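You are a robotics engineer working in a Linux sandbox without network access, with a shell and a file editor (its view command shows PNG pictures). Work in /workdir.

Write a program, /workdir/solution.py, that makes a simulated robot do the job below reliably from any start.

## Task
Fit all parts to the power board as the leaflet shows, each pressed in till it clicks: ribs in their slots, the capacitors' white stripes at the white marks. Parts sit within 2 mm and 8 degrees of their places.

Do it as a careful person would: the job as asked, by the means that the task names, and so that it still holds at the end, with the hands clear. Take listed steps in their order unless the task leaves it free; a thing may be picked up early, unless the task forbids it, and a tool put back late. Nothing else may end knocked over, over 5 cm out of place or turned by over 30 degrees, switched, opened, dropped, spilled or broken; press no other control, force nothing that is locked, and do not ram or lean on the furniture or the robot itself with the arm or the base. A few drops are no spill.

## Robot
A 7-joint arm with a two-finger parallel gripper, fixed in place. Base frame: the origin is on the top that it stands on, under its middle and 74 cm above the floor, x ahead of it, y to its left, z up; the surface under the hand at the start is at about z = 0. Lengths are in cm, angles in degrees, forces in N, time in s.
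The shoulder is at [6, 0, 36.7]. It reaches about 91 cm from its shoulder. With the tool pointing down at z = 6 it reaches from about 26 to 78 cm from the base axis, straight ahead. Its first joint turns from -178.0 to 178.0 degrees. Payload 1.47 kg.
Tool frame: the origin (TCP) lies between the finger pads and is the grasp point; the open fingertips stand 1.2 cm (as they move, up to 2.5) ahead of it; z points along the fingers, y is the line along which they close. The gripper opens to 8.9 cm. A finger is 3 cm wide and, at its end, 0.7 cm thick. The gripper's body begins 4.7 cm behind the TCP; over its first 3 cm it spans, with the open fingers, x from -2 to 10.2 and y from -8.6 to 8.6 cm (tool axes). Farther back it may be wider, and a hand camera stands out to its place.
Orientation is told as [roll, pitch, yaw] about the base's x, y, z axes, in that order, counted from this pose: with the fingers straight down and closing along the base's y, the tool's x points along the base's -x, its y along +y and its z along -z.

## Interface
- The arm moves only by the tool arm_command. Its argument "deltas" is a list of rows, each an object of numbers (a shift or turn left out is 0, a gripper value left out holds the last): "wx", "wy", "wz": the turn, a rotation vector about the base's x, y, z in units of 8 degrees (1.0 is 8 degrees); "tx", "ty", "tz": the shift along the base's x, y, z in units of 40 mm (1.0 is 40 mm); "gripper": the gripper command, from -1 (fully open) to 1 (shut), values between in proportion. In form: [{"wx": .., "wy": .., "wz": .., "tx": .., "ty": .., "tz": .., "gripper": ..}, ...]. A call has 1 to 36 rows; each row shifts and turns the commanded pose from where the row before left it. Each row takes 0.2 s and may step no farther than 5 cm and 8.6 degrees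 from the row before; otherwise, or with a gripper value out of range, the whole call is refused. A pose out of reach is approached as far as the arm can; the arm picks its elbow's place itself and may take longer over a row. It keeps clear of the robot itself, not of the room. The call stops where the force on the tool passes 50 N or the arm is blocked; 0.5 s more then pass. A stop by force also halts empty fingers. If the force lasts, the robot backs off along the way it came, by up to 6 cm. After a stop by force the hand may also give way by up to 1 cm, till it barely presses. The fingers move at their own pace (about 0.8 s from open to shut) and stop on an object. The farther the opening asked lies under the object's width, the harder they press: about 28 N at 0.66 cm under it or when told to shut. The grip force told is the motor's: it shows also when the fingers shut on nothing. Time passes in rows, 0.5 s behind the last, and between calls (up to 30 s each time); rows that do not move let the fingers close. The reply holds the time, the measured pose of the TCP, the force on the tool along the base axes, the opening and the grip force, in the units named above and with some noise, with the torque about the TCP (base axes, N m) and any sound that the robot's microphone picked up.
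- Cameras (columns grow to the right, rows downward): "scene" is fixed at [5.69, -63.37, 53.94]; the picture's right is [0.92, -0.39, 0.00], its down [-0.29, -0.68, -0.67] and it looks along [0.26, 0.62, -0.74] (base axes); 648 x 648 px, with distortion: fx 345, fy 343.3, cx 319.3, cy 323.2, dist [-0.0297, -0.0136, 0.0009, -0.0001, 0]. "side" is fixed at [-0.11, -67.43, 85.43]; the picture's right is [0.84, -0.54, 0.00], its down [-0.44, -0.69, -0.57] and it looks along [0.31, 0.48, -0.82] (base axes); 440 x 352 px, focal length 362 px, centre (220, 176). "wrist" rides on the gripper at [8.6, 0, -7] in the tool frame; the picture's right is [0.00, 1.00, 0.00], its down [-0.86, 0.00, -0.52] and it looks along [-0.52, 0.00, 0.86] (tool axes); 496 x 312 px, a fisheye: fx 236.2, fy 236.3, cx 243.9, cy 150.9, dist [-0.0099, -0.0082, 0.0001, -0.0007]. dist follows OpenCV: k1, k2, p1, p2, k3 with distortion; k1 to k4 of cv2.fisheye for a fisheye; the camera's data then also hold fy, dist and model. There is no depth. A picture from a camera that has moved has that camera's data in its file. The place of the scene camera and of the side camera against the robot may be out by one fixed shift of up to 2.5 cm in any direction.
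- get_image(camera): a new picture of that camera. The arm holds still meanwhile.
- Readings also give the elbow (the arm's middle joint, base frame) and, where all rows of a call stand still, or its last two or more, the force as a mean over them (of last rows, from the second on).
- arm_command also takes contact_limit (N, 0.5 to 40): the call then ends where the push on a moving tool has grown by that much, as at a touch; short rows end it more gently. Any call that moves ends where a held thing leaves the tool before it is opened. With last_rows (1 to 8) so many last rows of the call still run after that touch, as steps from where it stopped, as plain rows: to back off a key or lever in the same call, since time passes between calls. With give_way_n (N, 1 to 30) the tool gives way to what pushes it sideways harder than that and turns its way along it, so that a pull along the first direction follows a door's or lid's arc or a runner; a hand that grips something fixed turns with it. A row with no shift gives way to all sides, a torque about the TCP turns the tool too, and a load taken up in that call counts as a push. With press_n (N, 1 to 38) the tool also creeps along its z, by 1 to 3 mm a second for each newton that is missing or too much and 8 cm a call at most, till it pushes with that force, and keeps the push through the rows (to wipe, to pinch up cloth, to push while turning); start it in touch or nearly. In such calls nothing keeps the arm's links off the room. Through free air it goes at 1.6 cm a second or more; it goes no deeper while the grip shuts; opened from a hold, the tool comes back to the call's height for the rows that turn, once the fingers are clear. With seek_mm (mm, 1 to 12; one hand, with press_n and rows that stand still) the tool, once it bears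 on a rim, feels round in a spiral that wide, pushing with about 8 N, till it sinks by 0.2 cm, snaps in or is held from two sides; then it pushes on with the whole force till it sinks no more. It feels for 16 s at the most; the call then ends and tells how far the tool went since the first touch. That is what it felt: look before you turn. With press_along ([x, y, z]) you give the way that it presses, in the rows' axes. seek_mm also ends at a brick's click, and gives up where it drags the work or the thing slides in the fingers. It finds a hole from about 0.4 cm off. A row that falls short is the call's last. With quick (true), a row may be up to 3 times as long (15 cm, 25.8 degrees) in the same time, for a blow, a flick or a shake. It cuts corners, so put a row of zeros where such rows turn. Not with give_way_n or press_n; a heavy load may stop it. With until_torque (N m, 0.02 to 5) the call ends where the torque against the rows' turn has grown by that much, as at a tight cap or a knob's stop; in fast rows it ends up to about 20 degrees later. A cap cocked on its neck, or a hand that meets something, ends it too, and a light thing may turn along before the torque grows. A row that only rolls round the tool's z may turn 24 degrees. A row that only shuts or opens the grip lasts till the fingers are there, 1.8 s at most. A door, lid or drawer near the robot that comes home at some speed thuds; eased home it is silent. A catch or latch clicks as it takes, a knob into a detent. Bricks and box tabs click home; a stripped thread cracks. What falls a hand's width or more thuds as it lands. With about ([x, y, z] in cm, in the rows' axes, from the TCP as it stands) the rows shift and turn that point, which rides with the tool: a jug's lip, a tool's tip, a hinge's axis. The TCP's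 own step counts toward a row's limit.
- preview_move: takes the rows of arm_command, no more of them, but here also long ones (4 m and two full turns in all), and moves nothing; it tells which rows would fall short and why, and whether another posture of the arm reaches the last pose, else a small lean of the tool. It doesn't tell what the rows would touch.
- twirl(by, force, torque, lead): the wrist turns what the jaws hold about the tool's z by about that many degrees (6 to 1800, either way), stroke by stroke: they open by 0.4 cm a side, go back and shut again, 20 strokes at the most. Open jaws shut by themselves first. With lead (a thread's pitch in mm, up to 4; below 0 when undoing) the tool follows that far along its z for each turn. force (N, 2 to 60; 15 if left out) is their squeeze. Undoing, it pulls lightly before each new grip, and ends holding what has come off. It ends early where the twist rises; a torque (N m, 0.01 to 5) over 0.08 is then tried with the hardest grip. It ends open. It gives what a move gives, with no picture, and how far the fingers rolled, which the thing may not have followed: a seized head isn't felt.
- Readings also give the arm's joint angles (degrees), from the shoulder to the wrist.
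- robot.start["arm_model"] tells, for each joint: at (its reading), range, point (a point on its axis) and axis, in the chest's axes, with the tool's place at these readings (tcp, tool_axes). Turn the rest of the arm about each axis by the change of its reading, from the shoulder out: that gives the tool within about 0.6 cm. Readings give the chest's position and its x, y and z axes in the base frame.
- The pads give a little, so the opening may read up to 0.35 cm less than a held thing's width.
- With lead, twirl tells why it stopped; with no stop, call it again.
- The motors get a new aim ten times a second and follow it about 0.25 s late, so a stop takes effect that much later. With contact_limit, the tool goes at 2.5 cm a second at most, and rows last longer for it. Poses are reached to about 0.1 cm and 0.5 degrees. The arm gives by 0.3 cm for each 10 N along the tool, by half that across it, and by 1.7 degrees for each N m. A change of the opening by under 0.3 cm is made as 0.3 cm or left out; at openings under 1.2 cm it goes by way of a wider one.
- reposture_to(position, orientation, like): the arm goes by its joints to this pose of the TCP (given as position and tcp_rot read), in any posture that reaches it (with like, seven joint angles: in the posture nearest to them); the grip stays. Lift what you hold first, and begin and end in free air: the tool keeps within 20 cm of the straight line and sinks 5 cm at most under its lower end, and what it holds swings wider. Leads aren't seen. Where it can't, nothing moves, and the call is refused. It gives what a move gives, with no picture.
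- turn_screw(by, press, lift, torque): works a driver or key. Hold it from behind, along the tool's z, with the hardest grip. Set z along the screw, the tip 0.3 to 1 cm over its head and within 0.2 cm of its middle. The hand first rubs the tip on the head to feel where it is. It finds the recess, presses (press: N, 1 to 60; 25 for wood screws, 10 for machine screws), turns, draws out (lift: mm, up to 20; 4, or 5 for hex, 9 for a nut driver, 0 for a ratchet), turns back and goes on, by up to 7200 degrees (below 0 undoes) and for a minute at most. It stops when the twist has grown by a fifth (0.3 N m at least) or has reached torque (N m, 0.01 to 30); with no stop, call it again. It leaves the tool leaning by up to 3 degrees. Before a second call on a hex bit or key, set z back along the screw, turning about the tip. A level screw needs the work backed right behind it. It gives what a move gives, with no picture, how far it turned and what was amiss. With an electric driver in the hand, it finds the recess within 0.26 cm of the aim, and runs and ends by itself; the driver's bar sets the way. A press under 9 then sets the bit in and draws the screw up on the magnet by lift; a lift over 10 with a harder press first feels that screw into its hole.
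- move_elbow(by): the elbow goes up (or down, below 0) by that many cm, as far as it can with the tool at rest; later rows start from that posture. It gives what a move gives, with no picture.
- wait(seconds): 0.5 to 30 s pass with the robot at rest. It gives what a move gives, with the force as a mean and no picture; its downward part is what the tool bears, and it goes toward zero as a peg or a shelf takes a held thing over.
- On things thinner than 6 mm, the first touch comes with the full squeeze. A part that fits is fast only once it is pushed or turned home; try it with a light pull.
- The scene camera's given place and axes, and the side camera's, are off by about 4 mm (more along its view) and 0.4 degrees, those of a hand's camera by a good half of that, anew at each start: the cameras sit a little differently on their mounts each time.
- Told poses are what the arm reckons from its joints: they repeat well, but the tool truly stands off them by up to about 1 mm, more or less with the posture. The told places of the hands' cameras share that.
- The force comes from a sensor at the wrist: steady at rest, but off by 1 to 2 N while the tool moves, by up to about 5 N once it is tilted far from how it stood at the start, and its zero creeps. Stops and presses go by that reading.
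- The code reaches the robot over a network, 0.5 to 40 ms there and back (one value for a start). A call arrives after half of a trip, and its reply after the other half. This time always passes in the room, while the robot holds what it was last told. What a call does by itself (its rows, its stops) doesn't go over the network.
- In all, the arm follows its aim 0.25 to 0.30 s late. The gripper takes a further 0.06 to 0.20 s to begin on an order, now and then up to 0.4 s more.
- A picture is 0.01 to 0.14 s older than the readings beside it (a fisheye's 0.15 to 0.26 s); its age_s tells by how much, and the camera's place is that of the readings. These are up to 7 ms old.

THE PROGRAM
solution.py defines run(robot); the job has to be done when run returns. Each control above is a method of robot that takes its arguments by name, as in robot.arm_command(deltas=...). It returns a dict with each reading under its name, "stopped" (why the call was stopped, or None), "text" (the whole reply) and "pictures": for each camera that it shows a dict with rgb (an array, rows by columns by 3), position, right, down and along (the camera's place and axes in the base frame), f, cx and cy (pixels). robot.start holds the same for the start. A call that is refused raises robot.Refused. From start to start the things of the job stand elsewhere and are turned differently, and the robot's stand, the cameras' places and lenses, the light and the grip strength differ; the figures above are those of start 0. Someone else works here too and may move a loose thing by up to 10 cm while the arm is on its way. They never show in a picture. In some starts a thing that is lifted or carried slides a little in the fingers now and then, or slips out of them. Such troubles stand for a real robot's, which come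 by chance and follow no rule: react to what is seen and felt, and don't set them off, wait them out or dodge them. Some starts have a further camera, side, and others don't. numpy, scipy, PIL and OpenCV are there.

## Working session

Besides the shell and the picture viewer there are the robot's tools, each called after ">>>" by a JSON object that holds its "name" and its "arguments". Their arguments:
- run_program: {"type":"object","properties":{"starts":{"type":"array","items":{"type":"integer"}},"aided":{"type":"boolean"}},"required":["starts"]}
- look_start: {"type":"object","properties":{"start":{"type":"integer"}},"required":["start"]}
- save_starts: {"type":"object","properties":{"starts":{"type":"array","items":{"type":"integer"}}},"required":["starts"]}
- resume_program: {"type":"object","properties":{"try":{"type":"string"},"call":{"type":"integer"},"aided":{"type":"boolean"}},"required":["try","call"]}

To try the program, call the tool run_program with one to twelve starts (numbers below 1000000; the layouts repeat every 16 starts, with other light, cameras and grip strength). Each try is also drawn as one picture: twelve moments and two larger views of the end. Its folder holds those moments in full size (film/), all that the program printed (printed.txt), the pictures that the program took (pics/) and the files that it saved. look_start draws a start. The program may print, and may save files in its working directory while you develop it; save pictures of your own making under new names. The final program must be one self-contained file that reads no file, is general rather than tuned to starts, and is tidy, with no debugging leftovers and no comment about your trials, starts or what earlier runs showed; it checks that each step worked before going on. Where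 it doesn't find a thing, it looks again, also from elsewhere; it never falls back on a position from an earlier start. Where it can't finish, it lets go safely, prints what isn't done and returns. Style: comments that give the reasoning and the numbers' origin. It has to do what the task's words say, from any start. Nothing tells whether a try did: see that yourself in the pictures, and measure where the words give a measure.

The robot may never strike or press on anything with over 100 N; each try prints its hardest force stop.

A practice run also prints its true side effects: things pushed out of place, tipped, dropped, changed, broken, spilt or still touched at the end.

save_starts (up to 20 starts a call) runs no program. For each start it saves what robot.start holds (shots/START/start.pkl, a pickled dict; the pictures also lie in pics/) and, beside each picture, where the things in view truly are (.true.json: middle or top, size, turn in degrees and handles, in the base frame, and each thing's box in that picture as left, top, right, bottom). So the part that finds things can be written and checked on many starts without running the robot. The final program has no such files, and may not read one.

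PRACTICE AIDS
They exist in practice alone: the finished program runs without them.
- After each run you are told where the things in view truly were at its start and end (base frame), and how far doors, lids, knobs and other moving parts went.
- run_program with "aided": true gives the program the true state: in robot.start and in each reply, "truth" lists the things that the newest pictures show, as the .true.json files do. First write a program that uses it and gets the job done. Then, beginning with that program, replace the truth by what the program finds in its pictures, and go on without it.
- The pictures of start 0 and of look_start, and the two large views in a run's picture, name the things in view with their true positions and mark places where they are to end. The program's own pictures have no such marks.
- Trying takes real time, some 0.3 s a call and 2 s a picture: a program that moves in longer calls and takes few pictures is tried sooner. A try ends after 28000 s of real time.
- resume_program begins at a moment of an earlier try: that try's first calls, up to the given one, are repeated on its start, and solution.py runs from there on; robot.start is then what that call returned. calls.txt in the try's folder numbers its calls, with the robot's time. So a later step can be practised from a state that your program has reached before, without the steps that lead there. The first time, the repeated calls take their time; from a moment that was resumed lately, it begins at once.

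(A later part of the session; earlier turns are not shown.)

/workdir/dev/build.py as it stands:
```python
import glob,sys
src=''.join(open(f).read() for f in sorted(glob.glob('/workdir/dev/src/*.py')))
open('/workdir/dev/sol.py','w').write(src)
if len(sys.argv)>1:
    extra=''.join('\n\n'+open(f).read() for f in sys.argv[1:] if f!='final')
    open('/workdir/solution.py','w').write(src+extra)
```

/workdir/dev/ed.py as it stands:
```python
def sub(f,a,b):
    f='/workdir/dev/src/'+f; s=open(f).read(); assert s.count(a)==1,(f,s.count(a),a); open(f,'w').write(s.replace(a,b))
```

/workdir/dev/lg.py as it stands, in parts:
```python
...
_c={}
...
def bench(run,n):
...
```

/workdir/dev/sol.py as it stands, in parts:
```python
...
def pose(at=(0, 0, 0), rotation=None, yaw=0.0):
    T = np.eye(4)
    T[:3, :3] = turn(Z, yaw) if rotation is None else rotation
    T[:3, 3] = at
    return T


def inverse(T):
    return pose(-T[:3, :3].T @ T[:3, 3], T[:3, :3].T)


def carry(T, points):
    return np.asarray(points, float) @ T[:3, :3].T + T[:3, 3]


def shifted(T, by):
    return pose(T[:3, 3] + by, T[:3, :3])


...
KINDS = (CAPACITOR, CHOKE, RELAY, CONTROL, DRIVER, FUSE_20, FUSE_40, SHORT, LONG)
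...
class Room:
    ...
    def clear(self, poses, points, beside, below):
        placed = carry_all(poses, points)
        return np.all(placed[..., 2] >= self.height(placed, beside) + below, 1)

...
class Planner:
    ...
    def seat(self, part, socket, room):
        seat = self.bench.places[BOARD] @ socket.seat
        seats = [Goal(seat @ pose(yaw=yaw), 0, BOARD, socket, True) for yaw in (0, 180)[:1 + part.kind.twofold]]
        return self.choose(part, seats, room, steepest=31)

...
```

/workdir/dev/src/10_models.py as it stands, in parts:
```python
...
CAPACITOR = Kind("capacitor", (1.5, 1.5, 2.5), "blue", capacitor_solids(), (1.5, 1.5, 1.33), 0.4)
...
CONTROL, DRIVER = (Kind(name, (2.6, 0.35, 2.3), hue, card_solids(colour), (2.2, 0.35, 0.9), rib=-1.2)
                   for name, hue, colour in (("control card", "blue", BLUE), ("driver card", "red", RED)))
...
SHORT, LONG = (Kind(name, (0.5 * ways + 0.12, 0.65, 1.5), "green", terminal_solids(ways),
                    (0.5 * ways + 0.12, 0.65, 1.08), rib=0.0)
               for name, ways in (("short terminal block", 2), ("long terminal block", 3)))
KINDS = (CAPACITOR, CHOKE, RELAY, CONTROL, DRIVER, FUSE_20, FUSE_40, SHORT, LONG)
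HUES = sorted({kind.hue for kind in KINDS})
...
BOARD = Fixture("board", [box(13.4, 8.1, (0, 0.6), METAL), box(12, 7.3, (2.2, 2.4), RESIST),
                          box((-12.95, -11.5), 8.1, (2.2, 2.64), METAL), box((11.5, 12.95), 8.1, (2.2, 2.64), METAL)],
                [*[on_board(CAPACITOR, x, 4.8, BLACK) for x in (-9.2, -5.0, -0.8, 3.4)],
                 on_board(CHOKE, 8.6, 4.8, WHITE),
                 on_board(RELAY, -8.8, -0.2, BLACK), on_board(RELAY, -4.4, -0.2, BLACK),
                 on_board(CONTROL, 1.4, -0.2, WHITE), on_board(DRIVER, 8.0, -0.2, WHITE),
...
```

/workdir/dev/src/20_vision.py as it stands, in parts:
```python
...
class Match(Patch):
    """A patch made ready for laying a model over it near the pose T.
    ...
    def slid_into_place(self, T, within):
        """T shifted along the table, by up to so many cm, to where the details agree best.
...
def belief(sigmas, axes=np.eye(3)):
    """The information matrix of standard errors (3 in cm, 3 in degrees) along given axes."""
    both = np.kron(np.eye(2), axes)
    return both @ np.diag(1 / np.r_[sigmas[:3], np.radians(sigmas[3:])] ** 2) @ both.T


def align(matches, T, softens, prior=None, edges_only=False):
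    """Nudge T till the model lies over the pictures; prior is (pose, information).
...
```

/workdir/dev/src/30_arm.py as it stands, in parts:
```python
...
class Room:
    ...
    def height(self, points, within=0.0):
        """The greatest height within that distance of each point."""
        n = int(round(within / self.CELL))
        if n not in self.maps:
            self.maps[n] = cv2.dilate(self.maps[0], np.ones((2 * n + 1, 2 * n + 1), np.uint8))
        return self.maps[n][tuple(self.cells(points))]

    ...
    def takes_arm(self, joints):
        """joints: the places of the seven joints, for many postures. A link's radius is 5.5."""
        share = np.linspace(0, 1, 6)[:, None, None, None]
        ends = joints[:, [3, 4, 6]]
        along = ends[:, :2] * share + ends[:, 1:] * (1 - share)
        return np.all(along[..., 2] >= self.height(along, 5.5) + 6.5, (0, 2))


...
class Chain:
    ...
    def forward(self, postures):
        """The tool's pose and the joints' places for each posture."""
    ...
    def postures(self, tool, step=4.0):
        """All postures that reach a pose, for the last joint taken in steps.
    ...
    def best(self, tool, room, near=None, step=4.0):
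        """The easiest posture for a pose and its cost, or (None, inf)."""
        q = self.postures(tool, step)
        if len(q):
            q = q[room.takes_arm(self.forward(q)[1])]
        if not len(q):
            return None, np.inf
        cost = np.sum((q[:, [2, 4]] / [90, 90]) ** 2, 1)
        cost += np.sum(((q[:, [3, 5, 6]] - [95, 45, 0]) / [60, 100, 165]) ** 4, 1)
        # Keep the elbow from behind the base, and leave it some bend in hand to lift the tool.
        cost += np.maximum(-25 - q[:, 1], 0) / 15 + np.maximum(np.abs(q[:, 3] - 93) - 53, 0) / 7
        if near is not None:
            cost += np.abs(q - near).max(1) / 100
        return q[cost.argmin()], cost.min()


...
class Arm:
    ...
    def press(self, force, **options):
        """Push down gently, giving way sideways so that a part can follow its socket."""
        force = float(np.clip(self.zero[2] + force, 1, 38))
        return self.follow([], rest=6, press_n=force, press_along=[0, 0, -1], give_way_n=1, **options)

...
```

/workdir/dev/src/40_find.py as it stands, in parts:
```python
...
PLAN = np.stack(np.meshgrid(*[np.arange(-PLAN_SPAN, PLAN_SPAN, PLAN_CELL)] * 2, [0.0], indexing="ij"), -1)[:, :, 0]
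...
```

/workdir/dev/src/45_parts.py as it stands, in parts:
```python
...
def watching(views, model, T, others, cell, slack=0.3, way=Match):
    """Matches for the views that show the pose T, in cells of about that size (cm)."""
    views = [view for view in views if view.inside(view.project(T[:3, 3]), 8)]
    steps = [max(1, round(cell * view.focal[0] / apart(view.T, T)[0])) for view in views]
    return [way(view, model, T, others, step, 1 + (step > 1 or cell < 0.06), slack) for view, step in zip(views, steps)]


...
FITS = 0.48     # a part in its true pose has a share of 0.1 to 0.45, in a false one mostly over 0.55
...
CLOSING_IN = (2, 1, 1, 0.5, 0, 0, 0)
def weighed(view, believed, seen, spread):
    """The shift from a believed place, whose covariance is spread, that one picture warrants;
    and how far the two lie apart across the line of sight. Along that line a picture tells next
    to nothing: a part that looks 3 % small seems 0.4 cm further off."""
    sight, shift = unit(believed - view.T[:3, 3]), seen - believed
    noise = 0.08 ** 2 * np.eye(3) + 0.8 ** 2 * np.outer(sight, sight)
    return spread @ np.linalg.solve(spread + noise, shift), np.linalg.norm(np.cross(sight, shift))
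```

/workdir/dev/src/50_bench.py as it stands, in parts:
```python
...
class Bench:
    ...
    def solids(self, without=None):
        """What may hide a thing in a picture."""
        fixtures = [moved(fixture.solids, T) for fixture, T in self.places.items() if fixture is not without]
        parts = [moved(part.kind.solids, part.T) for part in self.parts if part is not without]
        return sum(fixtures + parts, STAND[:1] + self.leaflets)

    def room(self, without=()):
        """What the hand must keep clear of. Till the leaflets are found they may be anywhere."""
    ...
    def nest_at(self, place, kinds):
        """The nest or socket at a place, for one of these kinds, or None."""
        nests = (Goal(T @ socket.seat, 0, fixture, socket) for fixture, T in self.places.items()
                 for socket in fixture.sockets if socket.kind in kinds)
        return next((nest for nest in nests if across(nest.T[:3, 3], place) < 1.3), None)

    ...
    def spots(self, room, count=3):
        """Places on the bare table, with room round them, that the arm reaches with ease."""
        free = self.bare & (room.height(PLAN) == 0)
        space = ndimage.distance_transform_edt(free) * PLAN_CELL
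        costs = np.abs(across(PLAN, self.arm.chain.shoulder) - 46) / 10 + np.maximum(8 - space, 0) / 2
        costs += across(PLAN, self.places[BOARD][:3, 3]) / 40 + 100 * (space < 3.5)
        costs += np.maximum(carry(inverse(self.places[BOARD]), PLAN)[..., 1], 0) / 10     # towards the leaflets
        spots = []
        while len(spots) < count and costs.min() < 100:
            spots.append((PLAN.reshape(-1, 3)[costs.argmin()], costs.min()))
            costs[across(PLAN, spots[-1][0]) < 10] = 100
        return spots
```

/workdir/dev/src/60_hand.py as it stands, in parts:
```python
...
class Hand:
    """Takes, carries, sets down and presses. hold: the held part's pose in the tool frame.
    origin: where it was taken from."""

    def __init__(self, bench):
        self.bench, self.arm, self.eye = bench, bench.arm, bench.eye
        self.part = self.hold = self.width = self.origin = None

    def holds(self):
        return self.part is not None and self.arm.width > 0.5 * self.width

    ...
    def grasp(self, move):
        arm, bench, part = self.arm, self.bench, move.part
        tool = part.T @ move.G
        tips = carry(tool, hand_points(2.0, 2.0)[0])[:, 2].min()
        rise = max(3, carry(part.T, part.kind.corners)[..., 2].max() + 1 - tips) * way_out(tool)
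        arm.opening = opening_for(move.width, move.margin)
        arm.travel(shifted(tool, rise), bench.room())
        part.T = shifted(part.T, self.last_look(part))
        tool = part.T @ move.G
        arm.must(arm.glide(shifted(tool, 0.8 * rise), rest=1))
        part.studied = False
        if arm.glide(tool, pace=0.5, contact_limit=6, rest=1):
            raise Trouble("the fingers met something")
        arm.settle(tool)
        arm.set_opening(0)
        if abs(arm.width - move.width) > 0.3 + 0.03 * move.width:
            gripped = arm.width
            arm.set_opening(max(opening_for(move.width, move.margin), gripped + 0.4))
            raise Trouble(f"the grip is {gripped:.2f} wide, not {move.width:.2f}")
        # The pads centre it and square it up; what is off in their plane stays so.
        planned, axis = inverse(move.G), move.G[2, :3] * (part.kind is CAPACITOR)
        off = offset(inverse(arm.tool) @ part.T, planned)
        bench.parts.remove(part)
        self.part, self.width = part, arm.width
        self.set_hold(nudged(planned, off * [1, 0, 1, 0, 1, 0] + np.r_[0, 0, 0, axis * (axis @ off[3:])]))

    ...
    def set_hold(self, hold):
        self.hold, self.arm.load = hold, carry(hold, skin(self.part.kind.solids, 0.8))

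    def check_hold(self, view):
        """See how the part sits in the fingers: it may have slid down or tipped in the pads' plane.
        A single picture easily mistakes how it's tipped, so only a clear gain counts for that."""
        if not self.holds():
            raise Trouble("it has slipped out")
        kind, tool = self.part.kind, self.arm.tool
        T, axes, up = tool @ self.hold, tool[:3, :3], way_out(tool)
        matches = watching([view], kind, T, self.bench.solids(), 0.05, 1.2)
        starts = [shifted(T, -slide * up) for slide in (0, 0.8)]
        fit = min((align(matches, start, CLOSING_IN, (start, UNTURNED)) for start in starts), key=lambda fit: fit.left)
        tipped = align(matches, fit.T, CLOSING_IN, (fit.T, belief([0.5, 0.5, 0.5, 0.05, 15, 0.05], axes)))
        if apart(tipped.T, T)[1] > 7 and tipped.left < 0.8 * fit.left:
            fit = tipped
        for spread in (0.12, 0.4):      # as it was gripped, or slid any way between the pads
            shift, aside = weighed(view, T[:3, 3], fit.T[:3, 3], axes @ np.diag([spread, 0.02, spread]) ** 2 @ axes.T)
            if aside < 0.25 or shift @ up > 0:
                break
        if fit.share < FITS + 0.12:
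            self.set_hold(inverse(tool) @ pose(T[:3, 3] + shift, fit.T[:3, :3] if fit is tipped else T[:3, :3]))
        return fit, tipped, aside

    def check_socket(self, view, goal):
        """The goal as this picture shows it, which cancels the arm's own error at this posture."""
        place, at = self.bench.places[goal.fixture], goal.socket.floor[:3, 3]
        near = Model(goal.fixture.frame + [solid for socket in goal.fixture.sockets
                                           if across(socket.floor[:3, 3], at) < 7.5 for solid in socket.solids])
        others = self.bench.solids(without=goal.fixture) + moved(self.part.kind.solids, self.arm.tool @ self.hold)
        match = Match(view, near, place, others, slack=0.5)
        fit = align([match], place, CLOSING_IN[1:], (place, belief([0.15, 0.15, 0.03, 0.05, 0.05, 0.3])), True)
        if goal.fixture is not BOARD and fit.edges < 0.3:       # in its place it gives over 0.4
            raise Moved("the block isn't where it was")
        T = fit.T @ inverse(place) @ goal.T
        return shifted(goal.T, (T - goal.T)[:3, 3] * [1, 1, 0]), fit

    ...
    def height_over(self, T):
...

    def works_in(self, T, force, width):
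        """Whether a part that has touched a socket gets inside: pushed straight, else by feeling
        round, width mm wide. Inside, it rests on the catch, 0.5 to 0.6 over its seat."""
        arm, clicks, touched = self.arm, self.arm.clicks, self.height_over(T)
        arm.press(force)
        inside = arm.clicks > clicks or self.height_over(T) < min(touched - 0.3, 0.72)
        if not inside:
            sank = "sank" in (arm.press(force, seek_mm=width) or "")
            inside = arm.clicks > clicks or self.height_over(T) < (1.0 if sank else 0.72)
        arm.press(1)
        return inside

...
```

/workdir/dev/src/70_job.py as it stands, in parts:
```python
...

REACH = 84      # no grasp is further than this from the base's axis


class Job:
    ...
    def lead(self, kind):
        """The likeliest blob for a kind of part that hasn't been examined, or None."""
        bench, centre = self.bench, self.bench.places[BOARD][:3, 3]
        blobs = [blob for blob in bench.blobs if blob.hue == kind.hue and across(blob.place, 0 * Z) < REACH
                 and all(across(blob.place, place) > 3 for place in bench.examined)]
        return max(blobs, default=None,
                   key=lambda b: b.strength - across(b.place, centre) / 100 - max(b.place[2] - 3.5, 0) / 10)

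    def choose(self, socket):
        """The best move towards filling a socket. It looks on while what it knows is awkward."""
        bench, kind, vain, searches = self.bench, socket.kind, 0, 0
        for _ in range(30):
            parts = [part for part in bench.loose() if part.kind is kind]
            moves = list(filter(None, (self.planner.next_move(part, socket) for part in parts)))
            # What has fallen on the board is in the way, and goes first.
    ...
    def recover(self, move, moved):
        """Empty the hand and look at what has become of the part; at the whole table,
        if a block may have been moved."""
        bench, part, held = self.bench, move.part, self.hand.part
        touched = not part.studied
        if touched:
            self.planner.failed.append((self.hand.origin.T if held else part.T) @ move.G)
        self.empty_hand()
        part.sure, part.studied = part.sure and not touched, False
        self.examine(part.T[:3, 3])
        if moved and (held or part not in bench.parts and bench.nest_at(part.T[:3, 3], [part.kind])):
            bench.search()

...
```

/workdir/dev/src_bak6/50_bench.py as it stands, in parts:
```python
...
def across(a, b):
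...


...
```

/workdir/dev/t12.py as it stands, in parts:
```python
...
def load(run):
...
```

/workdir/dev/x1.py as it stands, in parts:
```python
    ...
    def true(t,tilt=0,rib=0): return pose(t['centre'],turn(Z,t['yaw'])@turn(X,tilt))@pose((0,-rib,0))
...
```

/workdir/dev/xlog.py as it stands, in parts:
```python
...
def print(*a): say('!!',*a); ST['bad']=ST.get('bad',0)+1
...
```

```bash
cd /workdir/dev; cp -r src src_bak8; cat t50.py; cat t49.py; grep -h SLID ../runs/015_*/log.txt | cut -c1-170 | head -30
```

```text
from lg import *
import lg
# for every reference / hold picture: fit from the true pose, record error in sight coordinates
out=[]
for s in (0,2,3,4,5,7,8,10):
    run='015_start%d'%s; Lg=L(run); ref=None
    for n,e in enumerate(Lg):
        st=e[4]
        if not st['held']: continue
        v=view(run,n); k=KN[st['held']]; tool=st['tool']; T=tool@st['hold']; t=near(v,k,T)
        if t is None: continue
        Tt=pose(np.array(t['centre'])-T[:3,:3]@(0,.1*(k.rib is not None),0),T[:3,:3])
        b=bench(run,n); isref='approach' not in v.tag
        ms=watching([v],k,Tt,b.solids(),0.05,0.8)
        if not ms: continue
        f=align(ms,Tt,CLOSING_IN,(Tt,UNTURNED))
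        sight=unit(Tt[:3,3]-v.T[:3,3]); side=tool[:3,1]; ac=np.cross(side,sight); B=np.array([sight,ac,side])
        out.append(dict(run=run,n=n,kind=k.name,ref=isref,err=B@(f.T[:3,3]-Tt[:3,3]),bel=B@(T[:3,3]-Tt[:3,3]),fit=carry(inverse(tool),f.T[:3,3]),true=carry(inverse(tool),Tt[:3,3]),hold=st['hold'],share=f.share,edges=f.edges,lean=lean(-tool[:3,2]),w=e[2]['gripper_width'],up=tool[2,:3]))
    lg._c.clear()
pickle.dump(out,open('holds.pkl','wb'))
from lg import *
for run,n,kind,k in (('015_start3',50,CAPACITOR,1),('015_start4',73,CHOKE,4),('015_start8',132,RELAY,6)):
    b=bench(run,n+1); st=L(run)[n][4]; a=b.arm; a.tool=a.aim=st['tool']; a.joints=st['joints']; a.robot.T=a.tool; a.robot.q=a.joints
    pl=Planner(b); tg=view(run,n); 
    ms=[pl.next_move(p,BOARD.sockets[k]) for p in b.loose() if p.kind is kind]; m=min(filter(None,ms),key=lambda m:m.cost)
    part=m.part; tool=part.T@m.G; tips=carry(tool,hand_points(2.,2.)[0])[:,2].min()
    rise=max(3,carry(part.T,kind.corners)[...,2].max()+1-tips)*way_out(tool); a.opening=opening_for(m.width,m.margin); room=b.room(); t=shifted(tool,rise)
    goal,_=a.chain.best(t,room,a.joints,step=1.)
    ws=a.climb(a.aim,a.joints,room),a.climb(t,goal,room)
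    print(run,'%.1f'%m.cost,desc(t),goal.round(0),'from',a.joints.round(0),'climb',[round(w[-1][0]) for w in ws],[len(w) for w in ws])
    for w in ws: print('   ends pass',[int(a.passes(s[2],s[2],room)) for s in w],[int(a.free(s[1][None],room,1.2)) for s in w], w[-1][2].round(0))
 188   hold #29 sh 0.50 e 0.49 aside 1.10 tip 4 gain 0.96 d [ 0.59  0.88 -0.  ] ERR[-0.29 -0.47  1.33] tilt 0/2 yaw 67 SLID[ 0.16 -0.04  2.23]
 190   hold #30 sh 0.28 e 0.63 aside 0.25 tip 0 gain 1.01 d [0.09 0.12 0.  ] ERR[-0.29 -0.58  1.13] tilt 0/2 yaw 67 SLID[0.16 0.02 2.15]
 214   hold #31 sh 0.27 e 0.66 aside 0.11 tip 0 gain 1.00 d [-0.04  0.01  0.  ] ERR[-0.34 -0.51  1.04] tilt 1/0 yaw 65 SLID[ 0.15 -0.06  2.07]
 238   hold #32 sh 0.29 e 0.62 aside 0.11 tip 1 gain 0.98 d [-0.03  0.02 -0.  ] ERR[-0.27 -0.4   0.71] tilt 0/1 yaw 64 SLID[ 0.26 -0.03  1.76]
 270   hold #33 sh 0.29 e 0.56 aside 0.17 tip 0 gain 1.00 d [-0.05 -0.   -0.  ] ERR[0.2  0.46 0.58] tilt 0/1 yaw 63 SLID[0.18 0.04 1.62]
 650   hold #82 sh 0.27 e 0.86 aside 0.15 tip 1 gain 0.99 d [-0.01 -0.01  0.  ] ERR[0.34 0.47 0.09] tilt 0/7 yaw 1 SLID[0.27 0.16 0.37]
 905   hold #114 sh 0.19 e 0.90 aside 0.45 tip 4 gain 0.96 d [0.33 0.28 0.  ] ERR[-0.01  0.11  0.17] tilt 0/4 yaw -0 SLID[0.33 0.08 0.26]
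 906   hold #115 sh 0.17 e 0.91 aside 0.08 tip 3 gain 0.97 d [ 0.03  0.02 -0.  ] ERR[0.04 0.04 0.18] tilt 0/4 yaw -0 SLID[0.32 0.01 0.31]
1486   hold #176 sh 0.22 e 0.72 aside 0.14 tip 4 gain 0.94 d [0.04 0.05 0.  ] ERR[0.04 0.21 0.25] tilt 90/90 yaw -0 SLID[-0.07  0.13  0.34]
 126   hold #21 sh 0.32 e 0.67 aside 0.82 tip 3 gain 0.90 d [0.33 0.75 0.  ] ERR[0.04 0.35 0.37] tilt 0/1 yaw -1 SLID[ 0.02 -0.08  1.08]
 127   hold #22 sh 0.26 e 0.70 aside 0.10 tip 1 gain 0.96 d [-0.01  0.01  0.  ] ERR[0.01 0.36 0.41] tilt 0/1 yaw -1 SLID[ 0.   -0.05  1.13]
 153   hold #23 sh 0.25 e 0.71 aside 0.09 tip 0 gain 0.99 d [-0.03 -0.01  0.  ] ERR[-0.01  0.27  0.33] tilt 0/1 yaw -2 SLID[ 0.06 -0.02  1.04]
 182   hold #24 sh 0.32 e 0.71 aside 0.11 tip 8 gain 1.00 d [0.04 0.05 8.02] ERR[0.05 0.24 0.3 ] tilt 7/9 yaw -3 SLID[ 0.13 -0.07  1.07]
 184   hold #25 sh 0.31 e 0.60 aside 0.11 tip 0 gain 1.00 d [ 0.02  0.03 -0.  ] ERR[0.04 0.21 0.25] tilt 1/1 yaw -3 SLID[ 0.22 -0.06  1.08]
 214   hold #26 sh 0.33 e 0.56 aside 0.86 tip 3 gain 0.99 d [0.18 1.06 0.  ] ERR[ 0.02  0.14 -0.82] tilt 0/9 yaw -7 SLID[ 0.31 -0.03  1.06]
 215   hold #27 sh 0.35 e 0.51 aside 0.25 tip 13 gain 0.91 d [-0.17 -0.06  0.  ] ERR[-0.01 -0.   -0.74] tilt 0/9 yaw -7 SLID[ 0.3  -0.01  1.07]
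```

```bash
cd /workdir/dev; cat > t58.py <<'E'
from lg import *
o=pickle.load(open('holds.pkl','rb'))
np.set_printoptions(suppress=True,precision=2,linewidth=200)
ref=None;last=None
for e in o:
    if e['ref']: ref=e; last=e; continue
    if ref is None or ref['run']!=e['run']: continue
    d=e['true']-last['true']
    if np.linalg.norm(d[[0,2]])>.25: print(e['run'][4:],e['n'],e['kind'][:6],'slid',d[[0,2]],'down then',-ref['up'][[0,2]],'now',-e['up'][[0,2]],'err(sight,across,side)',e['err'],'first' if last is ref else 'later')
    last=e
for k in sorted({e['kind'] for e in o}):
    E=np.array([e['err'] for e in o if e['kind']==k and not e['ref']]); B=np.array([e['bel'] for e in o if e['kind']==k and e['ref']]); print(k,len(E),'fit err',np.median(E,0),1.48*np.median(abs(E-np.median(E,0)),0),'belief at grasp',B.mean(0),B.std(0))
E
python3 t58.py
```

```text
start2 29 capaci slid [0.16 2.23] down then [-0.  1.] now [-0.01  1.  ] err(sight,across,side) [ 0.57 -0.24  0.16] first
start2 32 capaci slid [ 0.1  -0.31] down then [-0.  1.] now [0. 1.] err(sight,across,side) [ 0.41 -0.07  0.12] later
start2 82 capaci slid [0.28 0.28] down then [0.47 0.81] now [-0.87  0.5 ] err(sight,across,side) [-0.27 -0.51  0.13] later
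start2 114 relay slid [0.33 0.26] down then [-0.87  0.5 ] now [0.5  0.87] err(sight,across,side) [-0.17 -0.14 -0.14] first
start2 176 long t slid [-0.07  0.34] down then [-0.  1.] now [-0.  1.] err(sight,across,side) [ 0.18 -0.01 -0.21] first
start3 21 capaci slid [0.02 1.08] down then [-0.  1.] now [0. 1.] err(sight,across,side) [0.15 0.04 0.14] first
capacitor 70 fit err [ 0.2  -0.05 -0.01] [0.19 0.08 0.1 ] belief at grasp [-0.03 -0.03 -0.01] [0.11 0.12 0.06]
control card 5 fit err [-0.44 -0.26 -0.09] [0.36 0.11 0.03] belief at grasp [-0.03  0.08 -0.04] [0.06 0.11 0.03]
driver card 5 fit err [-0.66 -0.3  -0.05] [1.2  0.14 0.06] belief at grasp [-0.01  0.06 -0.05] [0.08 0.13 0.03]
long terminal block 12 fit err [ 0.19  0.02 -0.05] [0.16 0.04 0.1 ] belief at grasp [-0.   -0.    0.02] [0.06 0.09 0.06]
orange fuse 12 fit err [-0.07 -0.01 -0.06] [0.18 0.01 0.09] belief at grasp [ 0.01  0.04 -0.01] [0.07 0.07 0.07]
relay 25 fit err [ 0.32 -0.04  0.01] [0.33 0.1  0.15] belief at grasp [-0.   -0.06 -0.02] [0.09 0.09 0.05]
ring choke 12 fit err [ 0.13  0.05 -0.07] [0.11 0.05 0.13] belief at grasp [ 0.02 -0.02  0.03] [0.07 0.07 0.07]
short terminal block 11 fit err [ 0.28 -0.04 -0.03] [0.12 0.07 0.09] belief at grasp [ 0.01  0.02 -0.  ] [0.06 0.06 0.07]
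yellow fuse 4 fit err [-0.13 -0.01 -0.05] [0.25 0.02 0.1 ] belief at grasp [-0.03  0.12 -0.02] [0.04 0.02 0.02]
```

```bash
cd /workdir/dev; python3 build.py; python3 t49.py; grep -n "no free way" ../runs/015_*/log.txt | awk -F: '{print $1}' | uniq -c; grep -B3 -m2 "no free way" ../runs/015_start10/log.txt | cut -c1-200; cat fake.py
```

```text
015_start3 7.7 [10.07 47.42  6.65] rot [180.  -60.  -45.4] [111.  68. -16.  68. -17.  96. 149.] from [  61.   21.   17.  139.  -56.   12. -110.] climb [31, 30] [13, 14]
   ends pass [1, 1, 1, 1, 1, 1, 1, 1, 1, 1, 1, 1, 1] [1, 1, 1, 1, 1, 1, 1, 1, 1, 1, 1, 1, 1] [  50.  -15.   33.  132.    3.   47. -159.]
   ends pass [1, 0, 0, 0, 0, 0, 0, 0, 0, 0, 0, 0, 0, 0] [1, 1, 1, 1, 1, 1, 1, 1, 1, 1, 1, 1, 1, 1] [116.  44. -23.  69. -23. 116. 136.]
015_start4 10.1 [ 38.48 -16.26   6.02] rot [179.7 -49.8 -89.4] [ 81.  79. -53. 146.  65.  21.  64.] from [-53.  21.  42. 143. 108. -21.  94.] climb [32, 21] [13, 10]
   ends pass [1, 1, 1, 1, 1, 1, 1, 1, 1, 1, 1, 1, 1] [1, 1, 1, 1, 1, 1, 1, 1, 1, 1, 1, 1, 1] [-93.  27.  90. 108. 140. -64.  50.]
   ends pass [0, 1, 1, 1, 1, 1, 1, 1, 1, 1] [0, 1, 1, 1, 1, 1, 1, 1, 1, 1] [ 98.  98. -89. 153.  63.  57.  43.]
015_start8 7.7 [37.97 27.76  6.22] rot [180.  -60.  -49.8] [115.  65. -50. 119.  -5.  48. 126.] from [   2.   20.   26.  146.  -65.    5. -130.] climb [31, 32] [13, 15]
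   ends pass [1, 1, 1, 1, 1, 1, 1, 1, 1, 1, 1, 1, 1] [1, 1, 1, 1, 1, 1, 1, 1, 1, 1, 1, 1, 1] [ -45.   20.   90.  118.  -27.   50. -163.]
   ends pass [1, 0, 0, 0, 0, 0, 0, 0, 0, 0, 0, 0, 0, 0, 0] [1, 1, 1, 1, 1, 1, 1, 1, 1, 1, 1, 1, 1, 1, 1] [141.  37. -85. 121. -23.  72. 112.]
     19 ../runs/015_start10/log.txt
     19 ../runs/015_start3/log.txt
      1 ../runs/015_start4/log.txt
      1 ../runs/015_start8/log.txt
 293   let go at [33.53 37.    1.51] f [-0.  1.  0.]
 307 EXAMINE [34. 37.  1.] #40-42 capac ERR[ 0.31 -0.4  -0.03] tilt 90/90 yaw 180 []
 307 TAKE capacitor at [33. 37.  1.] cost 7.7 w 2.9 mg 0.60 lean 60->30 ring nests up
 307 !! capacitor: no free way
 321 EXAMINE [33. 37.  1.] #43-45 capac ERR[ 0.27 -0.41 -0.02] tilt 90/90 yaw 179 []
 321 TAKE capacitor at [33. 37.  1.] cost 7.6 w 2.9 mg 0.60 lean 60->30 ring nests up
 321 !! capacitor: no free way
from t_util import *
class Fake:
    class Refused(Exception): pass
    def __init__(s,n=0,q=None):
        s.start=pickle.load(open('/workdir/shots/%d/start.pkl'%n,'rb')); s.c=Chain(s.start); s.q=np.array(s.start['joint angles'] if q is None else q,float)
        s.T=s.c.forward(s.q[None])[0][0]; s.w=8.88; s.t=0; s.start={**s.start,**s.reply()}; s.calls=[]
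    def reply(s):
        return {'position':s.T[:3,3].tolist(),'tcp_rot':Rotation.from_matrix(s.T[:3,:3]@DOWN).as_euler('xyz',degrees=True).tolist(),'joint angles':s.q.tolist(),'gripper_width':s.w,'grip_force':0,'contact_force':[0,0,0],'text':'','stopped':None,'time_s':s.t}
    def arm_command(s,deltas,**k):
        for r in deltas:
            st=np.array([r.get(x,0) for x in('tx','ty','tz','wx','wy','wz')])*np.repeat([4,np.radians(8)],3)
            s.T=nudged(s.T,st); s.w=8.88*(1-r['gripper'])/2; s.t+=.2
            if st.any():
                q=s.c.postures(s.T,1.)
                if len(q): s.q=q[np.sum((q-s.q)**2,1).argmin()]
                else: print('fake: unreachable row')
        s.t+=.5; s.calls.append('rows%d'%len(deltas)); return s.reply()
    def reposture_to(s,position,orientation,like):
        s.t+=.75+np.abs(s.q-like).max()/50; s.q=np.array(like); s.T=s.c.forward(s.q[None])[0][0]; s.calls.append('swing'); return s.reply()
def bench(run,q=None):
    info=pickle.load(open('/workdir/runs/%s/info.pkl'%run,'rb')); r=Fake(0,q); a=Arm(r); e=Eye(a); b=Bench(a,e)
    e.gain,e.mount=info['gain'],info['mount']
    b.places={f:info['places'][f.name] for f in(BOARD,RING_BLOCK,CARD_BLOCK) if f.name in info['places']}
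    b.leaflets=[Solid(T,s.half,s.colour) for T,s in zip(info['leaflets'],LEAFLET*2)]; b.wall=[Solid(info['wall'],(110,4,45),WHITE)]
    return b,info
```

```bash
cd /workdir/runs/015_start4; ls | head; head -5 calls.txt | cut -c1-200; grep -n -i "50\b.*N\|force" calls.txt | cut -c1-160 | head -5; grep -n '!!' log.txt | cut -c1-200; cat printed.txt | head
```

```text
calls.txt
film
film.png
log.pkl
log.txt
pics
printed.txt
solution.py
table.pkl
1 1.6 s reposture_to
2 2.6 s arm_command
3 2.6 s get_image
4 7.8 s reposture_to
5 8.7 s arm_command
150:150 234.4 s arm_command
161:161 250.5 s arm_command
234:234 350.3 s arm_command
250:250 372.6 s arm_command
303:303 450.9 s arm_command
91: 491 !! ring choke: no free way
281:1382 !! All parts are fitted.
END fitted 15 troubles 1 sim 1382 real 1455
```

```bash
cd /workdir/runs/015_start4; grep -n 'bear' log.txt | cut -c1-230; sed -n 86,100p log.txt | cut -c1-200
```

```text
13: 135   bear  9@0.77 16@0.75 20@0.66 25@0.61 29@0.54 26@0.07 3@0.07 side N 4 drift 0.07 rot 0.8
27: 194   bear  10@0.71 16@0.67 20@0.61 26@0.54 24@0.07 3@0.07 side N 3 drift 0.08 rot 0.8
56: 338   bear  10@0.74 16@0.70 23@0.61 27@0.53 27@0.21 27@-0.23 1@-0.23 side N 5 drift 0.08 rot 0.8
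85: 474   bear  9@0.72 16@0.68 22@0.60 28@0.53 24@0.06 1@0.05 side N 4 drift 0.05 rot 0.8
108: 589   bear  8@0.25 16@0.23 21@0.14 1@0.14 side N 1 drift 0.01 rot 0.5
126: 665   bear  10@0.75 17@0.72 20@0.52 26@0.51 23@0.08 3@0.08 side N 4 drift 0.06 rot 0.6
149: 920   bear  10@0.73 19@0.70 16@0.17 3@0.09 side N 3 drift 0.12 rot 0.5
180:1006   bear  11@0.60 17@0.50 13@0.07 1@0.07 side N 4 drift 0.04 rot 0.6
191:1041   bear  8@0.63 14@0.52 14@0.21 18@0.08 4@0.08 side N 3 drift 0.04 rot 0.7
203:1089   bear  12@0.63 16@0.57 22@0.47 20@0.07 4@0.07 side N 4 drift 0.08 rot 0.8
214:1123   bear  9@0.24 2@0.23 side N 4 drift 0.07 rot 0.6
264:1364   bear  12@0.24 22@0.12 0@0.12 side N 3 drift 0.06 rot 0.5
 474   let go at [ 27.69 -38.77   4.81] f [ 1. -3. -0.]
 481   stripe #70 turned 0.5 ERR[0.02 0.08 0.  ] tilt 0/1 yaw -0
 481 SOCKET 4 ring choke real 545
 491 EXAMINE [ 38. -17.   2.] #71-73 ring  ERR[-0.12 -0.02  0.02] tilt 95/93 yaw 0 []
 491 TAKE ring choke at [ 38. -18.   1.] cost 10.2 w 3.4 mg 0.40 lean 50->45 table[ 53. -10.] up
 491 !! ring choke: no free way
 512 EXAMINE [ 38. -18.   1.] #74-76 ring  ERR[-0.07  0.05 -0.03] tilt 94/93 yaw 0 []
 512 TAKE ring choke at [ 39. -18.   1.] cost 10.3 w 3.4 mg 0.25 lean 64->30 table[ 53. -10.] up
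 521   hover #77 moved [ 0.   -0.06  0.  ] ERR[-0.07 -0.01 -0.03] tilt 94/93 yaw 0
 525   took #78 w 3.69 grip 28 
 537   hold #79 sh 0.19 e 0.75 aside 0.08 tip 0 gain 0.99 d [ 0.03  0.04 -0.  ] ERR[-0.07  0.14 -0.08] tilt 0/1 yaw 0 
 540   touch f [ 0. -0.  1.] off [ 0.03  0.02 -0.05] 
 540   let go at [ 53.03 -10.48   2.35] f [ 1. -0.  0.]
 543 TAKE ring choke at [ 53. -10.   2.] cost 0.9 w 1.4 mg 0.60 lean 0->0 board FINAL
 548   hover #80 moved [ 0.03  0.   -0.  ] ERR[-0.07  0.1   0.  ] tilt 0/0 yaw 0
```

```bash
cd /workdir/runs/015_start4; sed -n 127,148p log.txt | cut -c1-200; python3 - <<'E'
import pickle
L=pickle.load(open('log.pkl','rb'))
for n,e in enumerate(L):
    if e[2].get('stopped'): print(n,e[0][-50:],e[2]['time_s'],e[2]['stopped'][:80])
E
```

```text
 665   let go at [ 39.82 -33.82   4.23] f [ 2. -0.  2.]
 668 SOCKET 6 relay real 722
 698 EXAMINE [-17. -23.   2.] #92-95  [('bla', 0.68), ('bla', 0.56), ('red', 0.27)]
 758 EXAMINE [-12. -23.   1.] #96-99  [('bla', 0.63), ('bla', 0.56), ('bla', 0.55), ('cop', 0.44)]
 800 EXAMINE [ 52. -27.   3.] #100-102  []
 810 EXAMINE [ 52. -32.   2.] #103-105  [('bla', 0.51), ('bla', 0.42)]
 841 SURVEY #115 mount [ 0.08 -0.06 -0.01][-0.3 -0.1  0.1] ['[ 31.01 -34.02   0.  ][   0.   -0. -180.]', '[ 54.81 -32.75  -0.  ][   0.     0.  -179.9]', '[  4.25 -35.92  -0.  ][  0.    0.  163.6]'] le
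 861 EXAMINE [ 68. -33.   2.] #115-117 relay ERR[-0.02  0.07 -0.03] tilt 90/90 yaw -1 []
 861 TAKE relay at [ 69. -33.   1.] cost 7.5 w 2.8 mg 0.60 lean 45->45 table[ 49. -16.] up
 871   hover #118 moved [-0.07 -0.02 -0.  ] ERR[-0.09  0.05 -0.03] tilt 90/90 yaw -1
 875   took #119 w 2.79 grip 28 
 884   hold #120 sh 0.11 e 0.93 aside 0.12 tip 0 gain 1.01 d [ 0.06  0.05 -0.  ] ERR[-0.03  0.06  0.02] tilt 0/0 yaw -0 
 887   touch f [0. 0. 1.] off [ 0.01 -0.01 -0.01] 
 887   let go at [ 49.01 -16.01   1.89] f [ 0. -1. -0.]
 890 TAKE relay at [ 49. -16.   2.] cost 2.0 w 2.8 mg 0.60 lean 0->0 board FINAL
 897   hover #121 moved [-0.03 -0.08  0.  ] ERR[-0.14 -0.03  0.  ] tilt 0/0 yaw 0
 901   took #122 w 2.79 grip 28 
 908   hold #123 sh 0.21 e 0.86 aside 0.12 tip 0 gain 0.99 d [ 0.06  0.06 -0.  ] ERR[ 0.01  0.2  -0.11] tilt 0/0 yaw 0 
 908   socket d [0.02 0.03] e 0.59
 912   touch f [-1. -0. -0.] off [-0.03 -0.01  1.23] 
 913   press f [-2.  2. 10.] off [-0.02 -0.06  0.62] 
 919     heard: snap
```

```bash
cd /workdir/dev; cat > t59.py <<'E'
from lg import *
import json,glob
names={k.name for k in KINDS}
for s in range(16):
    th={}
    for f in glob.glob('/workdir/shots/%d/pics/*.true.json'%s):
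        d=json.load(open(f)); d=d if isinstance(d,list) else d.get('things',d)
        for t in d: th[(t['name'],tuple(np.round(t.get('centre',t.get('top')),0)))]=t
    b=[t for t in th.values() if 'board' in t['name']]
    if not b: print(s,'no board',{t['name'] for t in th.values()}); continue
    B=pose(np.array(b[0].get('centre',b[0].get('top')))*[1,1,0],yaw=b[0]['yaw'])
    P=[(t['name'],carry(inverse(B),t.get('centre',t.get('top'))),t) for t in th.values()]
    own=np.array([p for n,p,t in P if n in names]); oth=[(n[:9],int(p[0]),int(p[1])) for n,p,t in P if n not in names and 'board' not in n]
    print(s,len(own),'x',own[:,0].min().round(),own[:,0].max().round(),'y',own[:,1].min().round(),own[:,1].max().round(),'rel',[(int(p[0]),int(p[1])) for n,p,t in P if n=='relay'],sorted(oth,key=lambda o:np.hypot(*o[1:]))[:6])
E
python3 t59.py | cut -c1-260
```

```text
0 15 x -41.0 31.0 y -46.0 -4.0 rel [(-4, -45), (-15, -30)] []
1 no board {'kitting block', 'driver card', 'relay', 'ring choke', 'short terminal block', 'yellow fuse', 'orange fuse', 'long terminal block', 'capacitor', 'control card'}
2 no board {'driver card', 'relay', 'ring choke', 'short terminal block', 'yellow fuse', 'orange fuse', 'long terminal block', 'capacitor', 'control card'}
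3 no board {'kitting block', 'driver card', 'relay', 'ring choke', 'short terminal block', 'yellow fuse', 'orange fuse', 'long terminal block', 'capacitor', 'control card'}
4 15 x -38.0 32.0 y -40.0 -13.0 rel [(-38, -25), (-14, -39)] []
5 no board {'kitting block', 'driver card', 'relay', 'ring choke', 'short terminal block', 'yellow fuse', 'orange fuse', 'long terminal block', 'capacitor', 'control card'}
6 no board {'driver card', 'relay', 'ring choke', 'short terminal block', 'yellow fuse', 'copper winding', 'orange fuse', 'long terminal block', 'capacitor', 'control card'}
7 15 x -41.0 32.0 y -40.0 -4.0 rel [(-34, -39), (-23, -38)] []
8 15 x -38.0 26.0 y -49.0 -6.0 rel [(-10, -37), (-16, -49)] []
9 no board {'kitting block', 'driver card', 'relay', 'ring choke', 'short terminal block', 'yellow fuse', 'orange fuse', 'long terminal block', 'capacitor', 'control card'}
10 no board {'kitting block', 'driver card', 'relay', 'ring choke', 'short terminal block', 'yellow fuse', 'orange fuse', 'long terminal block', 'capacitor', 'control card'}
11 no board {'driver card', 'relay', 'ring choke', 'short terminal block', 'yellow fuse', 'orange fuse', 'long terminal block', 'capacitor', 'control card'}
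12 15 x -33.0 25.0 y -40.0 2.0 rel [(-13, -33), (-23, -23)] []
13 no board {'driver card', 'relay', 'ring choke', 'short terminal block', 'yellow fuse', 'orange fuse', 'long terminal block', 'capacitor', 'control card'}
14 no board {'driver card', 'relay', 'ring choke', 'short terminal block', 'yellow fuse', 'orange fuse', 'long terminal block', 'capacitor', 'control card'}
15 15 x -34.0 31.0 y -46.0 -5.0 rel [(-10, -45), (-10, -35)] []
```

```bash
cd /workdir/dev; cat > t59.py <<'E'
from lg import *
import json,glob
names={k.name for k in KINDS}
for s in range(16):
    th={}
    for f in glob.glob('/workdir/shots/%d/pics/*.true.json'%s):
        d=json.load(open(f)); d=d if isinstance(d,list) else d.get('things',d)
        for t in d: th[(t['name'],tuple(np.round(t.get('centre',t.get('top')),0)))]=t
    if s in(0,6): print({t['name'] for t in th.values()})
    b=[t for t in th.values() if 'board' in t['name']]
    if s==0: print(b)
E
python3 t59.py | cut -c1-600; python3 - <<'E'
import pickle
L=pickle.load(open('/workdir/runs/015_start4/log.pkl','rb'))
s={}
for e in L[:100]:
    for t in e[3]: s.setdefault((t['name']),t)
for k,t in s.items(): print(k,t.get('centre'),t.get('size'))
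E
```

```text
{'relay', 'orange fuse', 'short terminal block', 'ring choke', 'power board leaflet', 'yellow fuse', 'driver card', 'control card', 'capacitor', 'long terminal block'}
[{'name': 'power board leaflet', 'centre': [58.2, -29.0, 13.3], 'size': [42.0, 19.3, 26.5], 'yaw': -90.0, 'tilt': 0, 'foot_top_z': [0.0, 26.5], 'box': [385, 155, 663, 413]}]
{'relay', 'orange fuse', 'short terminal block', 'ring choke', 'yellow fuse', 'driver card', 'control card', 'capacitor', 'long terminal block', 'copper winding'}
capacitor [67.6, -45.0, 1.5] [3.0, 3.0, 5.0]
ring choke [38.6, -17.8, 0.9] [3.8, 2.0, 4.8]
relay [69.2, -33.2, 1.3] [2.8, 2.6, 3.8]
control card [-0.8, -41.2, 3.2] [5.2, 0.9, 4.6]
driver card [5.4, -43.0, 3.2] [5.2, 0.9, 4.6]
orange fuse [6.6, -38.8, 2.6] [2.9, 0.8, 3.4]
yellow fuse [0.5, -37.0, 2.6] [2.9, 0.8, 3.4]
short terminal block [23.7, -24.7, 0.8] [2.2, 1.5, 3.0]
long terminal block [26.4, -44.8, 0.8] [3.3, 1.5, 3.0]
kitting block [54.8, -32.8, 1.3] [13.2, 18.4, 2.6]
power board leaflet [31.0, -58.2, 13.3] [42.0, 19.3, 26.5]
ferrite core [-19.5, -22.8, 1.6] [6.0, 2.2, 3.1]
copper winding [-11.5, -31.3, 0.7] [4.2, 4.2, 1.4]
```

```bash
cd /workdir/dev; cat > t59.py <<'E'
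from lg import *
import lg
names={k.name for k in KINDS}
for run in ['015_start%d'%s for s in (0,2,3,4,5,7,8,10)]+['014_start%d'%s for s in (1,6,12)]:
    Lg=L(run); th={}; B=None
    for e in Lg:
        if e[4]['held']: break
        if 'board' in e[4]['places']: B=e[4]['places']['board']
        for t in e[3]: th[(t['name'],tuple(np.round(t.get('centre',t.get('top')),0)))]=t
    P=[(t['name'],carry(inverse(B),t.get('centre',t.get('top'))),t) for t in th.values()]
    own=np.array([p for n,p,t in P if n in names]); oth=[(n[:4],int(p[0]),int(p[1])) for n,p,t in P if n not in names and 'board' not in n]
    print(run[4:],len(own),'x',own[:,0].min().round(),own[:,0].max().round(),'y',own[:,1].min().round(),own[:,1].max().round(),'rel',[(int(p[0]),int(p[1])) for n,p,t in P if n=='relay'],sorted(oth,key=lambda o:np.hypot(*o[1:]))[:6])
    lg._c.clear()
E
python3 t59.py | cut -c1-260
```

```text
start0 15 x -41.0 30.0 y -22.0 20.0 rel [(-5, -22), (-15, -6)] [('kitt', -24, -1), ('kitt', 24, -11)]
start2 15 x -35.0 34.0 y -19.0 18.0 rel [(-5, -9), (-4, -18)] [('kitt', -23, -1), ('kitt', 26, -8), ('copp', 42, -2)]
start3 15 x -35.0 27.0 y -16.0 16.0 rel [(-16, -12), (-6, -9)] [('kitt', -20, -12), ('kitt', 24, -8), ('copp', 42, -2)]
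start4 15 x -38.0 32.0 y -16.0 11.0 rel [(-38, 0), (-14, -15)] [('kitt', -23, -1), ('kitt', 26, 1)]
start5 15 x -42.0 30.0 y -20.0 7.0 rel [(6, -13), (-9, -19)] [('kitt', 26, -1), ('kitt', -26, -9)]
start7 15 x -41.0 32.0 y -16.0 20.0 rel [(-34, -15), (-24, -14)] [('kitt', -23, -1), ('kitt', 27, -5)]
start8 15 x -36.0 28.0 y -25.0 19.0 rel [(-8, -12), (-15, -24)] [('kitt', -23, -1), ('kitt', 24, -8)]
start10 15 x -40.0 28.0 y -20.0 17.0 rel [(-13, -20), (-8, -12)] [('kitt', -23, -1), ('kitt', 25, -6), ('tape', 46, 5)]
start1 15 x -36.0 29.0 y -17.0 16.0 rel [(-11, -13), (-34, 9)] [('kitt', 25, 1), ('kitt', -25, -5)]
start6 15 x -41.0 32.0 y -14.0 23.0 rel [(-29, -12), (-8, -13)] [('kitt', -23, -1), ('kitt', 25, -10), ('copp', 42, -2)]
start12 15 x -25.0 34.0 y -19.0 22.0 rel [(-4, -12), (-15, -2)] [('kitt', -23, -1), ('kitt', 22, -8)]
```

```bash
cd /workdir/dev; cat > e1.py <<'E'
from ed import sub
# reach
sub('70_job.py','''REACH = 84      # no grasp is further than this from the base's axis
''','''REACH = 93      # the fingertips get no further from the shoulder
''')
sub('70_job.py','''        blobs = [blob for blob in bench.blobs if blob.hue == kind.hue and across(blob.place, 0 * Z) < REACH
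                 and all(across(blob.place, place) > 3 for place in bench.examined)]
        return max(blobs, default=None,
                   key=lambda b: b.strength - across(b.place, centre) / 100 - max(b.place[2] - 3.5, 0) / 10)
''','''        blobs = [blob for blob in bench.blobs if blob.hue == kind.hue
                 and np.linalg.norm(blob.place - self.arm.chain.shoulder) < REACH
                 and all(across(blob.place, place) > 3 for place in bench.examined)]

        def promise(blob):      # what lies far off is more likely another job's; a nest's shade looks black
            far = across(blob.place, centre)
            shade = blob.hue == "black" and bench.nest_at(blob.place, KINDS) is not None
            return blob.strength - far / 100 - max(far - 40, 0) / 20 - max(blob.place[2] - 3.5, 0) / 10 - 0.2 * shade

        return max(blobs, default=None, key=promise)
''')
# elbow clear of the pole
sub('30_arm.py','''        q = self.postures(tool, step)
        if len(q):
            q = q[room.takes_arm(self.forward(q)[1])]
        if not len(q):
            return None, np.inf
        cost = np.sum((q[:, [2, 4]] / [90, 90]) ** 2, 1)
''','''        q = self.postures(tool, step)
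        if not len(q):
            return None, np.inf
        joints = self.forward(q)[1]
        cost = np.where(room.takes_arm(joints), np.sum((q[:, [2, 4]] / [90, 90]) ** 2, 1), np.inf)
        cost += 3 * (room.height(joints[:, 3], 11) > joints[:, 3, 2])       # the elbow needs room to move, too
''')
sub('30_arm.py','''        return q[cost.argmin()], cost.min()
''','''        return q[cost.argmin()] if np.isfinite(cost.min()) else None, cost.min()
''')
sub('70_job.py','''        touched = not part.studied
        if touched:
            self.planner''','''        touched = not part.studied
        if touched or not moved:
            self.planner''')
# spots
sub('50_bench.py','''        costs += across(PLAN, self.places[BOARD][:3, 3]) / 40 + 100 * (space < 3.5)
''','''        far = across(PLAN, self.places[BOARD][:3, 3])       # further off, the table isn't well known
        costs += far / 40 + 100 * ((space < 3.5) | (far > 38))
''')
# slides
sub('45_parts.py','''0.8 ** 2 * np.outer(sight, sight)''','''0.6 ** 2 * np.outer(sight, sight)''')
sub('60_hand.py','''        matches = watching([view], kind, T, self.bench.solids(), 0.05, 1.2)
        starts = [shifted(T, -slide * up) for slide in (0, 0.8)]
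''','''        matches = watching([view], kind, T, self.bench.solids(), 0.05, 2.4)
        starts = [shifted(T, -slide * up) for slide in (0, 0.7, 1.4, 2.1)]
''')
sub('60_hand.py','''        for spread in (0.12, 0.4):      # as it was gripped, or slid any way between the pads
            shift, aside = weighed(view, T[:3, 3], fit.T[:3, 3], axes @ np.diag([spread, 0.02, spread]) ** 2 @ axes.T)
            if aside < 0.25 or shift @ up > 0:
                break
        if fit.share < FITS + 0.12:
            self.set_hold(inverse(tool) @ pose(T[:3, 3] + shift, fit.T[:3, :3] if fit is tipped else T[:3, :3]))
        return fit, tipped, aside
''','''        gripped = axes @ np.diag([0.12, 0.02, 0.12]) ** 2 @ axes.T
        shift, aside = weighed(view, T[:3, 3], fit.T[:3, 3], gripped)
        slide = weighed(view, T[:3, 3], fit.T[:3, 3], 3 * gripped + np.outer(up, up))[0]
        slid = aside > 0.28 and slide @ up < -0.25
        # A card shows only its edge, which tells less than the look before the grasp did.
        if fit.share < FITS + 0.12 and (slid or kind not in CARDS):
            self.set_hold(inverse(tool) @ pose(T[:3, 3] + (slide if slid else shift), (fit.T if fit is tipped else T)[:3, :3]))
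            self.doubt = max(self.doubt, 0.4 * slid)
        return fit, tipped, aside
''')
sub('10_models.py','''KINDS = (CAPACITOR,''','''CARDS, TERMINALS = (CONTROL, DRIVER), (SHORT, LONG)
KINDS = (CAPACITOR,''')
sub('60_hand.py','''    origin: where it was taken from."""''','''    doubt: by how much its height may be off, once it has slid. origin: where it was taken from."""''')
sub('60_hand.py','''        self.part = self.hold = self.width = self.origin = None''','''        self.part = self.hold = self.width = self.doubt = self.origin = None''')
sub('60_hand.py','''        self.part, self.width = part, arm.width
''','''        self.part, self.width, self.doubt = part, arm.width, 0
''')
sub('60_hand.py','''        feeling''' if False else '''        arm.press(force)
        inside = arm.clicks > clicks or self.height_over(T) < min(touched - 0.3, 0.72)
        if not inside:
            sank = "sank" in (arm.press(force, seek_mm=width) or "")
            inside = arm.clicks > clicks or self.height_over(T) < (1.0 if sank else 0.72)
''','''        arm.press(force)
        inside = arm.clicks > clicks or self.height_over(T) < max(min(touched - 0.3, 0.72 + self.doubt), 0.4 - self.doubt)
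        if not inside:
            sank = "sank" in (arm.press(force, seek_mm=width) or "")
            inside = arm.clicks > clicks or self.height_over(T) < (1.0 if sank else 0.72) + self.doubt * sank
''')
sub('60_hand.py','''Inside, it rests on the catch, 0.5 to 0.6 over its seat."""''','''Inside, it rests on the catch, at most 0.7 over its seat."""''')
# socket check
sub('60_hand.py','''        match = Match(view, near, place, others, slack=0.5)
        fit = align([match], place, CLOSING_IN[1:], (place, belief([0.15, 0.15, 0.03, 0.05, 0.05, 0.3])), True)
''','''        match = Match(view, near, place, others, slack=1)
        steady = belief([0.15, 0.15, 0.03, 0.05, 0.05, 0.3])
        fit, other = (align([match], T, CLOSING_IN[1:], (T, steady), True) for T in (place, match.slid_into_place(place, 0.8)))
        fit = other if other.edges > fit.edges + 0.04 else fit
''')
E
python3 e1.py; grep -n "CONTROL, DRIVER)\|(SHORT, LONG)" src/*.py | cut -c1-140
```

```text
src/10_models.py:155:CARDS, TERMINALS = (CONTROL, DRIVER), (SHORT, LONG)
src/45_parts.py:67:    same = [pose()] + [pose(yaw=180)] * kind.twofold + [END_OVER_END] * (kind in (SHORT, LONG))
src/45_parts.py:136:    if kind in (SHORT, LONG):
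src/45_parts.py:152:    if lean(up) > 5 or abs(T[2, 3] - floor - height) > 0.3 or k < 2 and kind in (CHOKE, CONTROL, DRIVER):
src/55_plan.py:143:        for R, extra in sides[:2] if part.kind in (CHOKE, CONTROL, DRIVER) else sides:
src/60_hand.py:191:        yaws = (90, 270, 60, 120, 240, 300) if part.kind in (CONTROL, DRIVER) else range(0, 360, 30)
```

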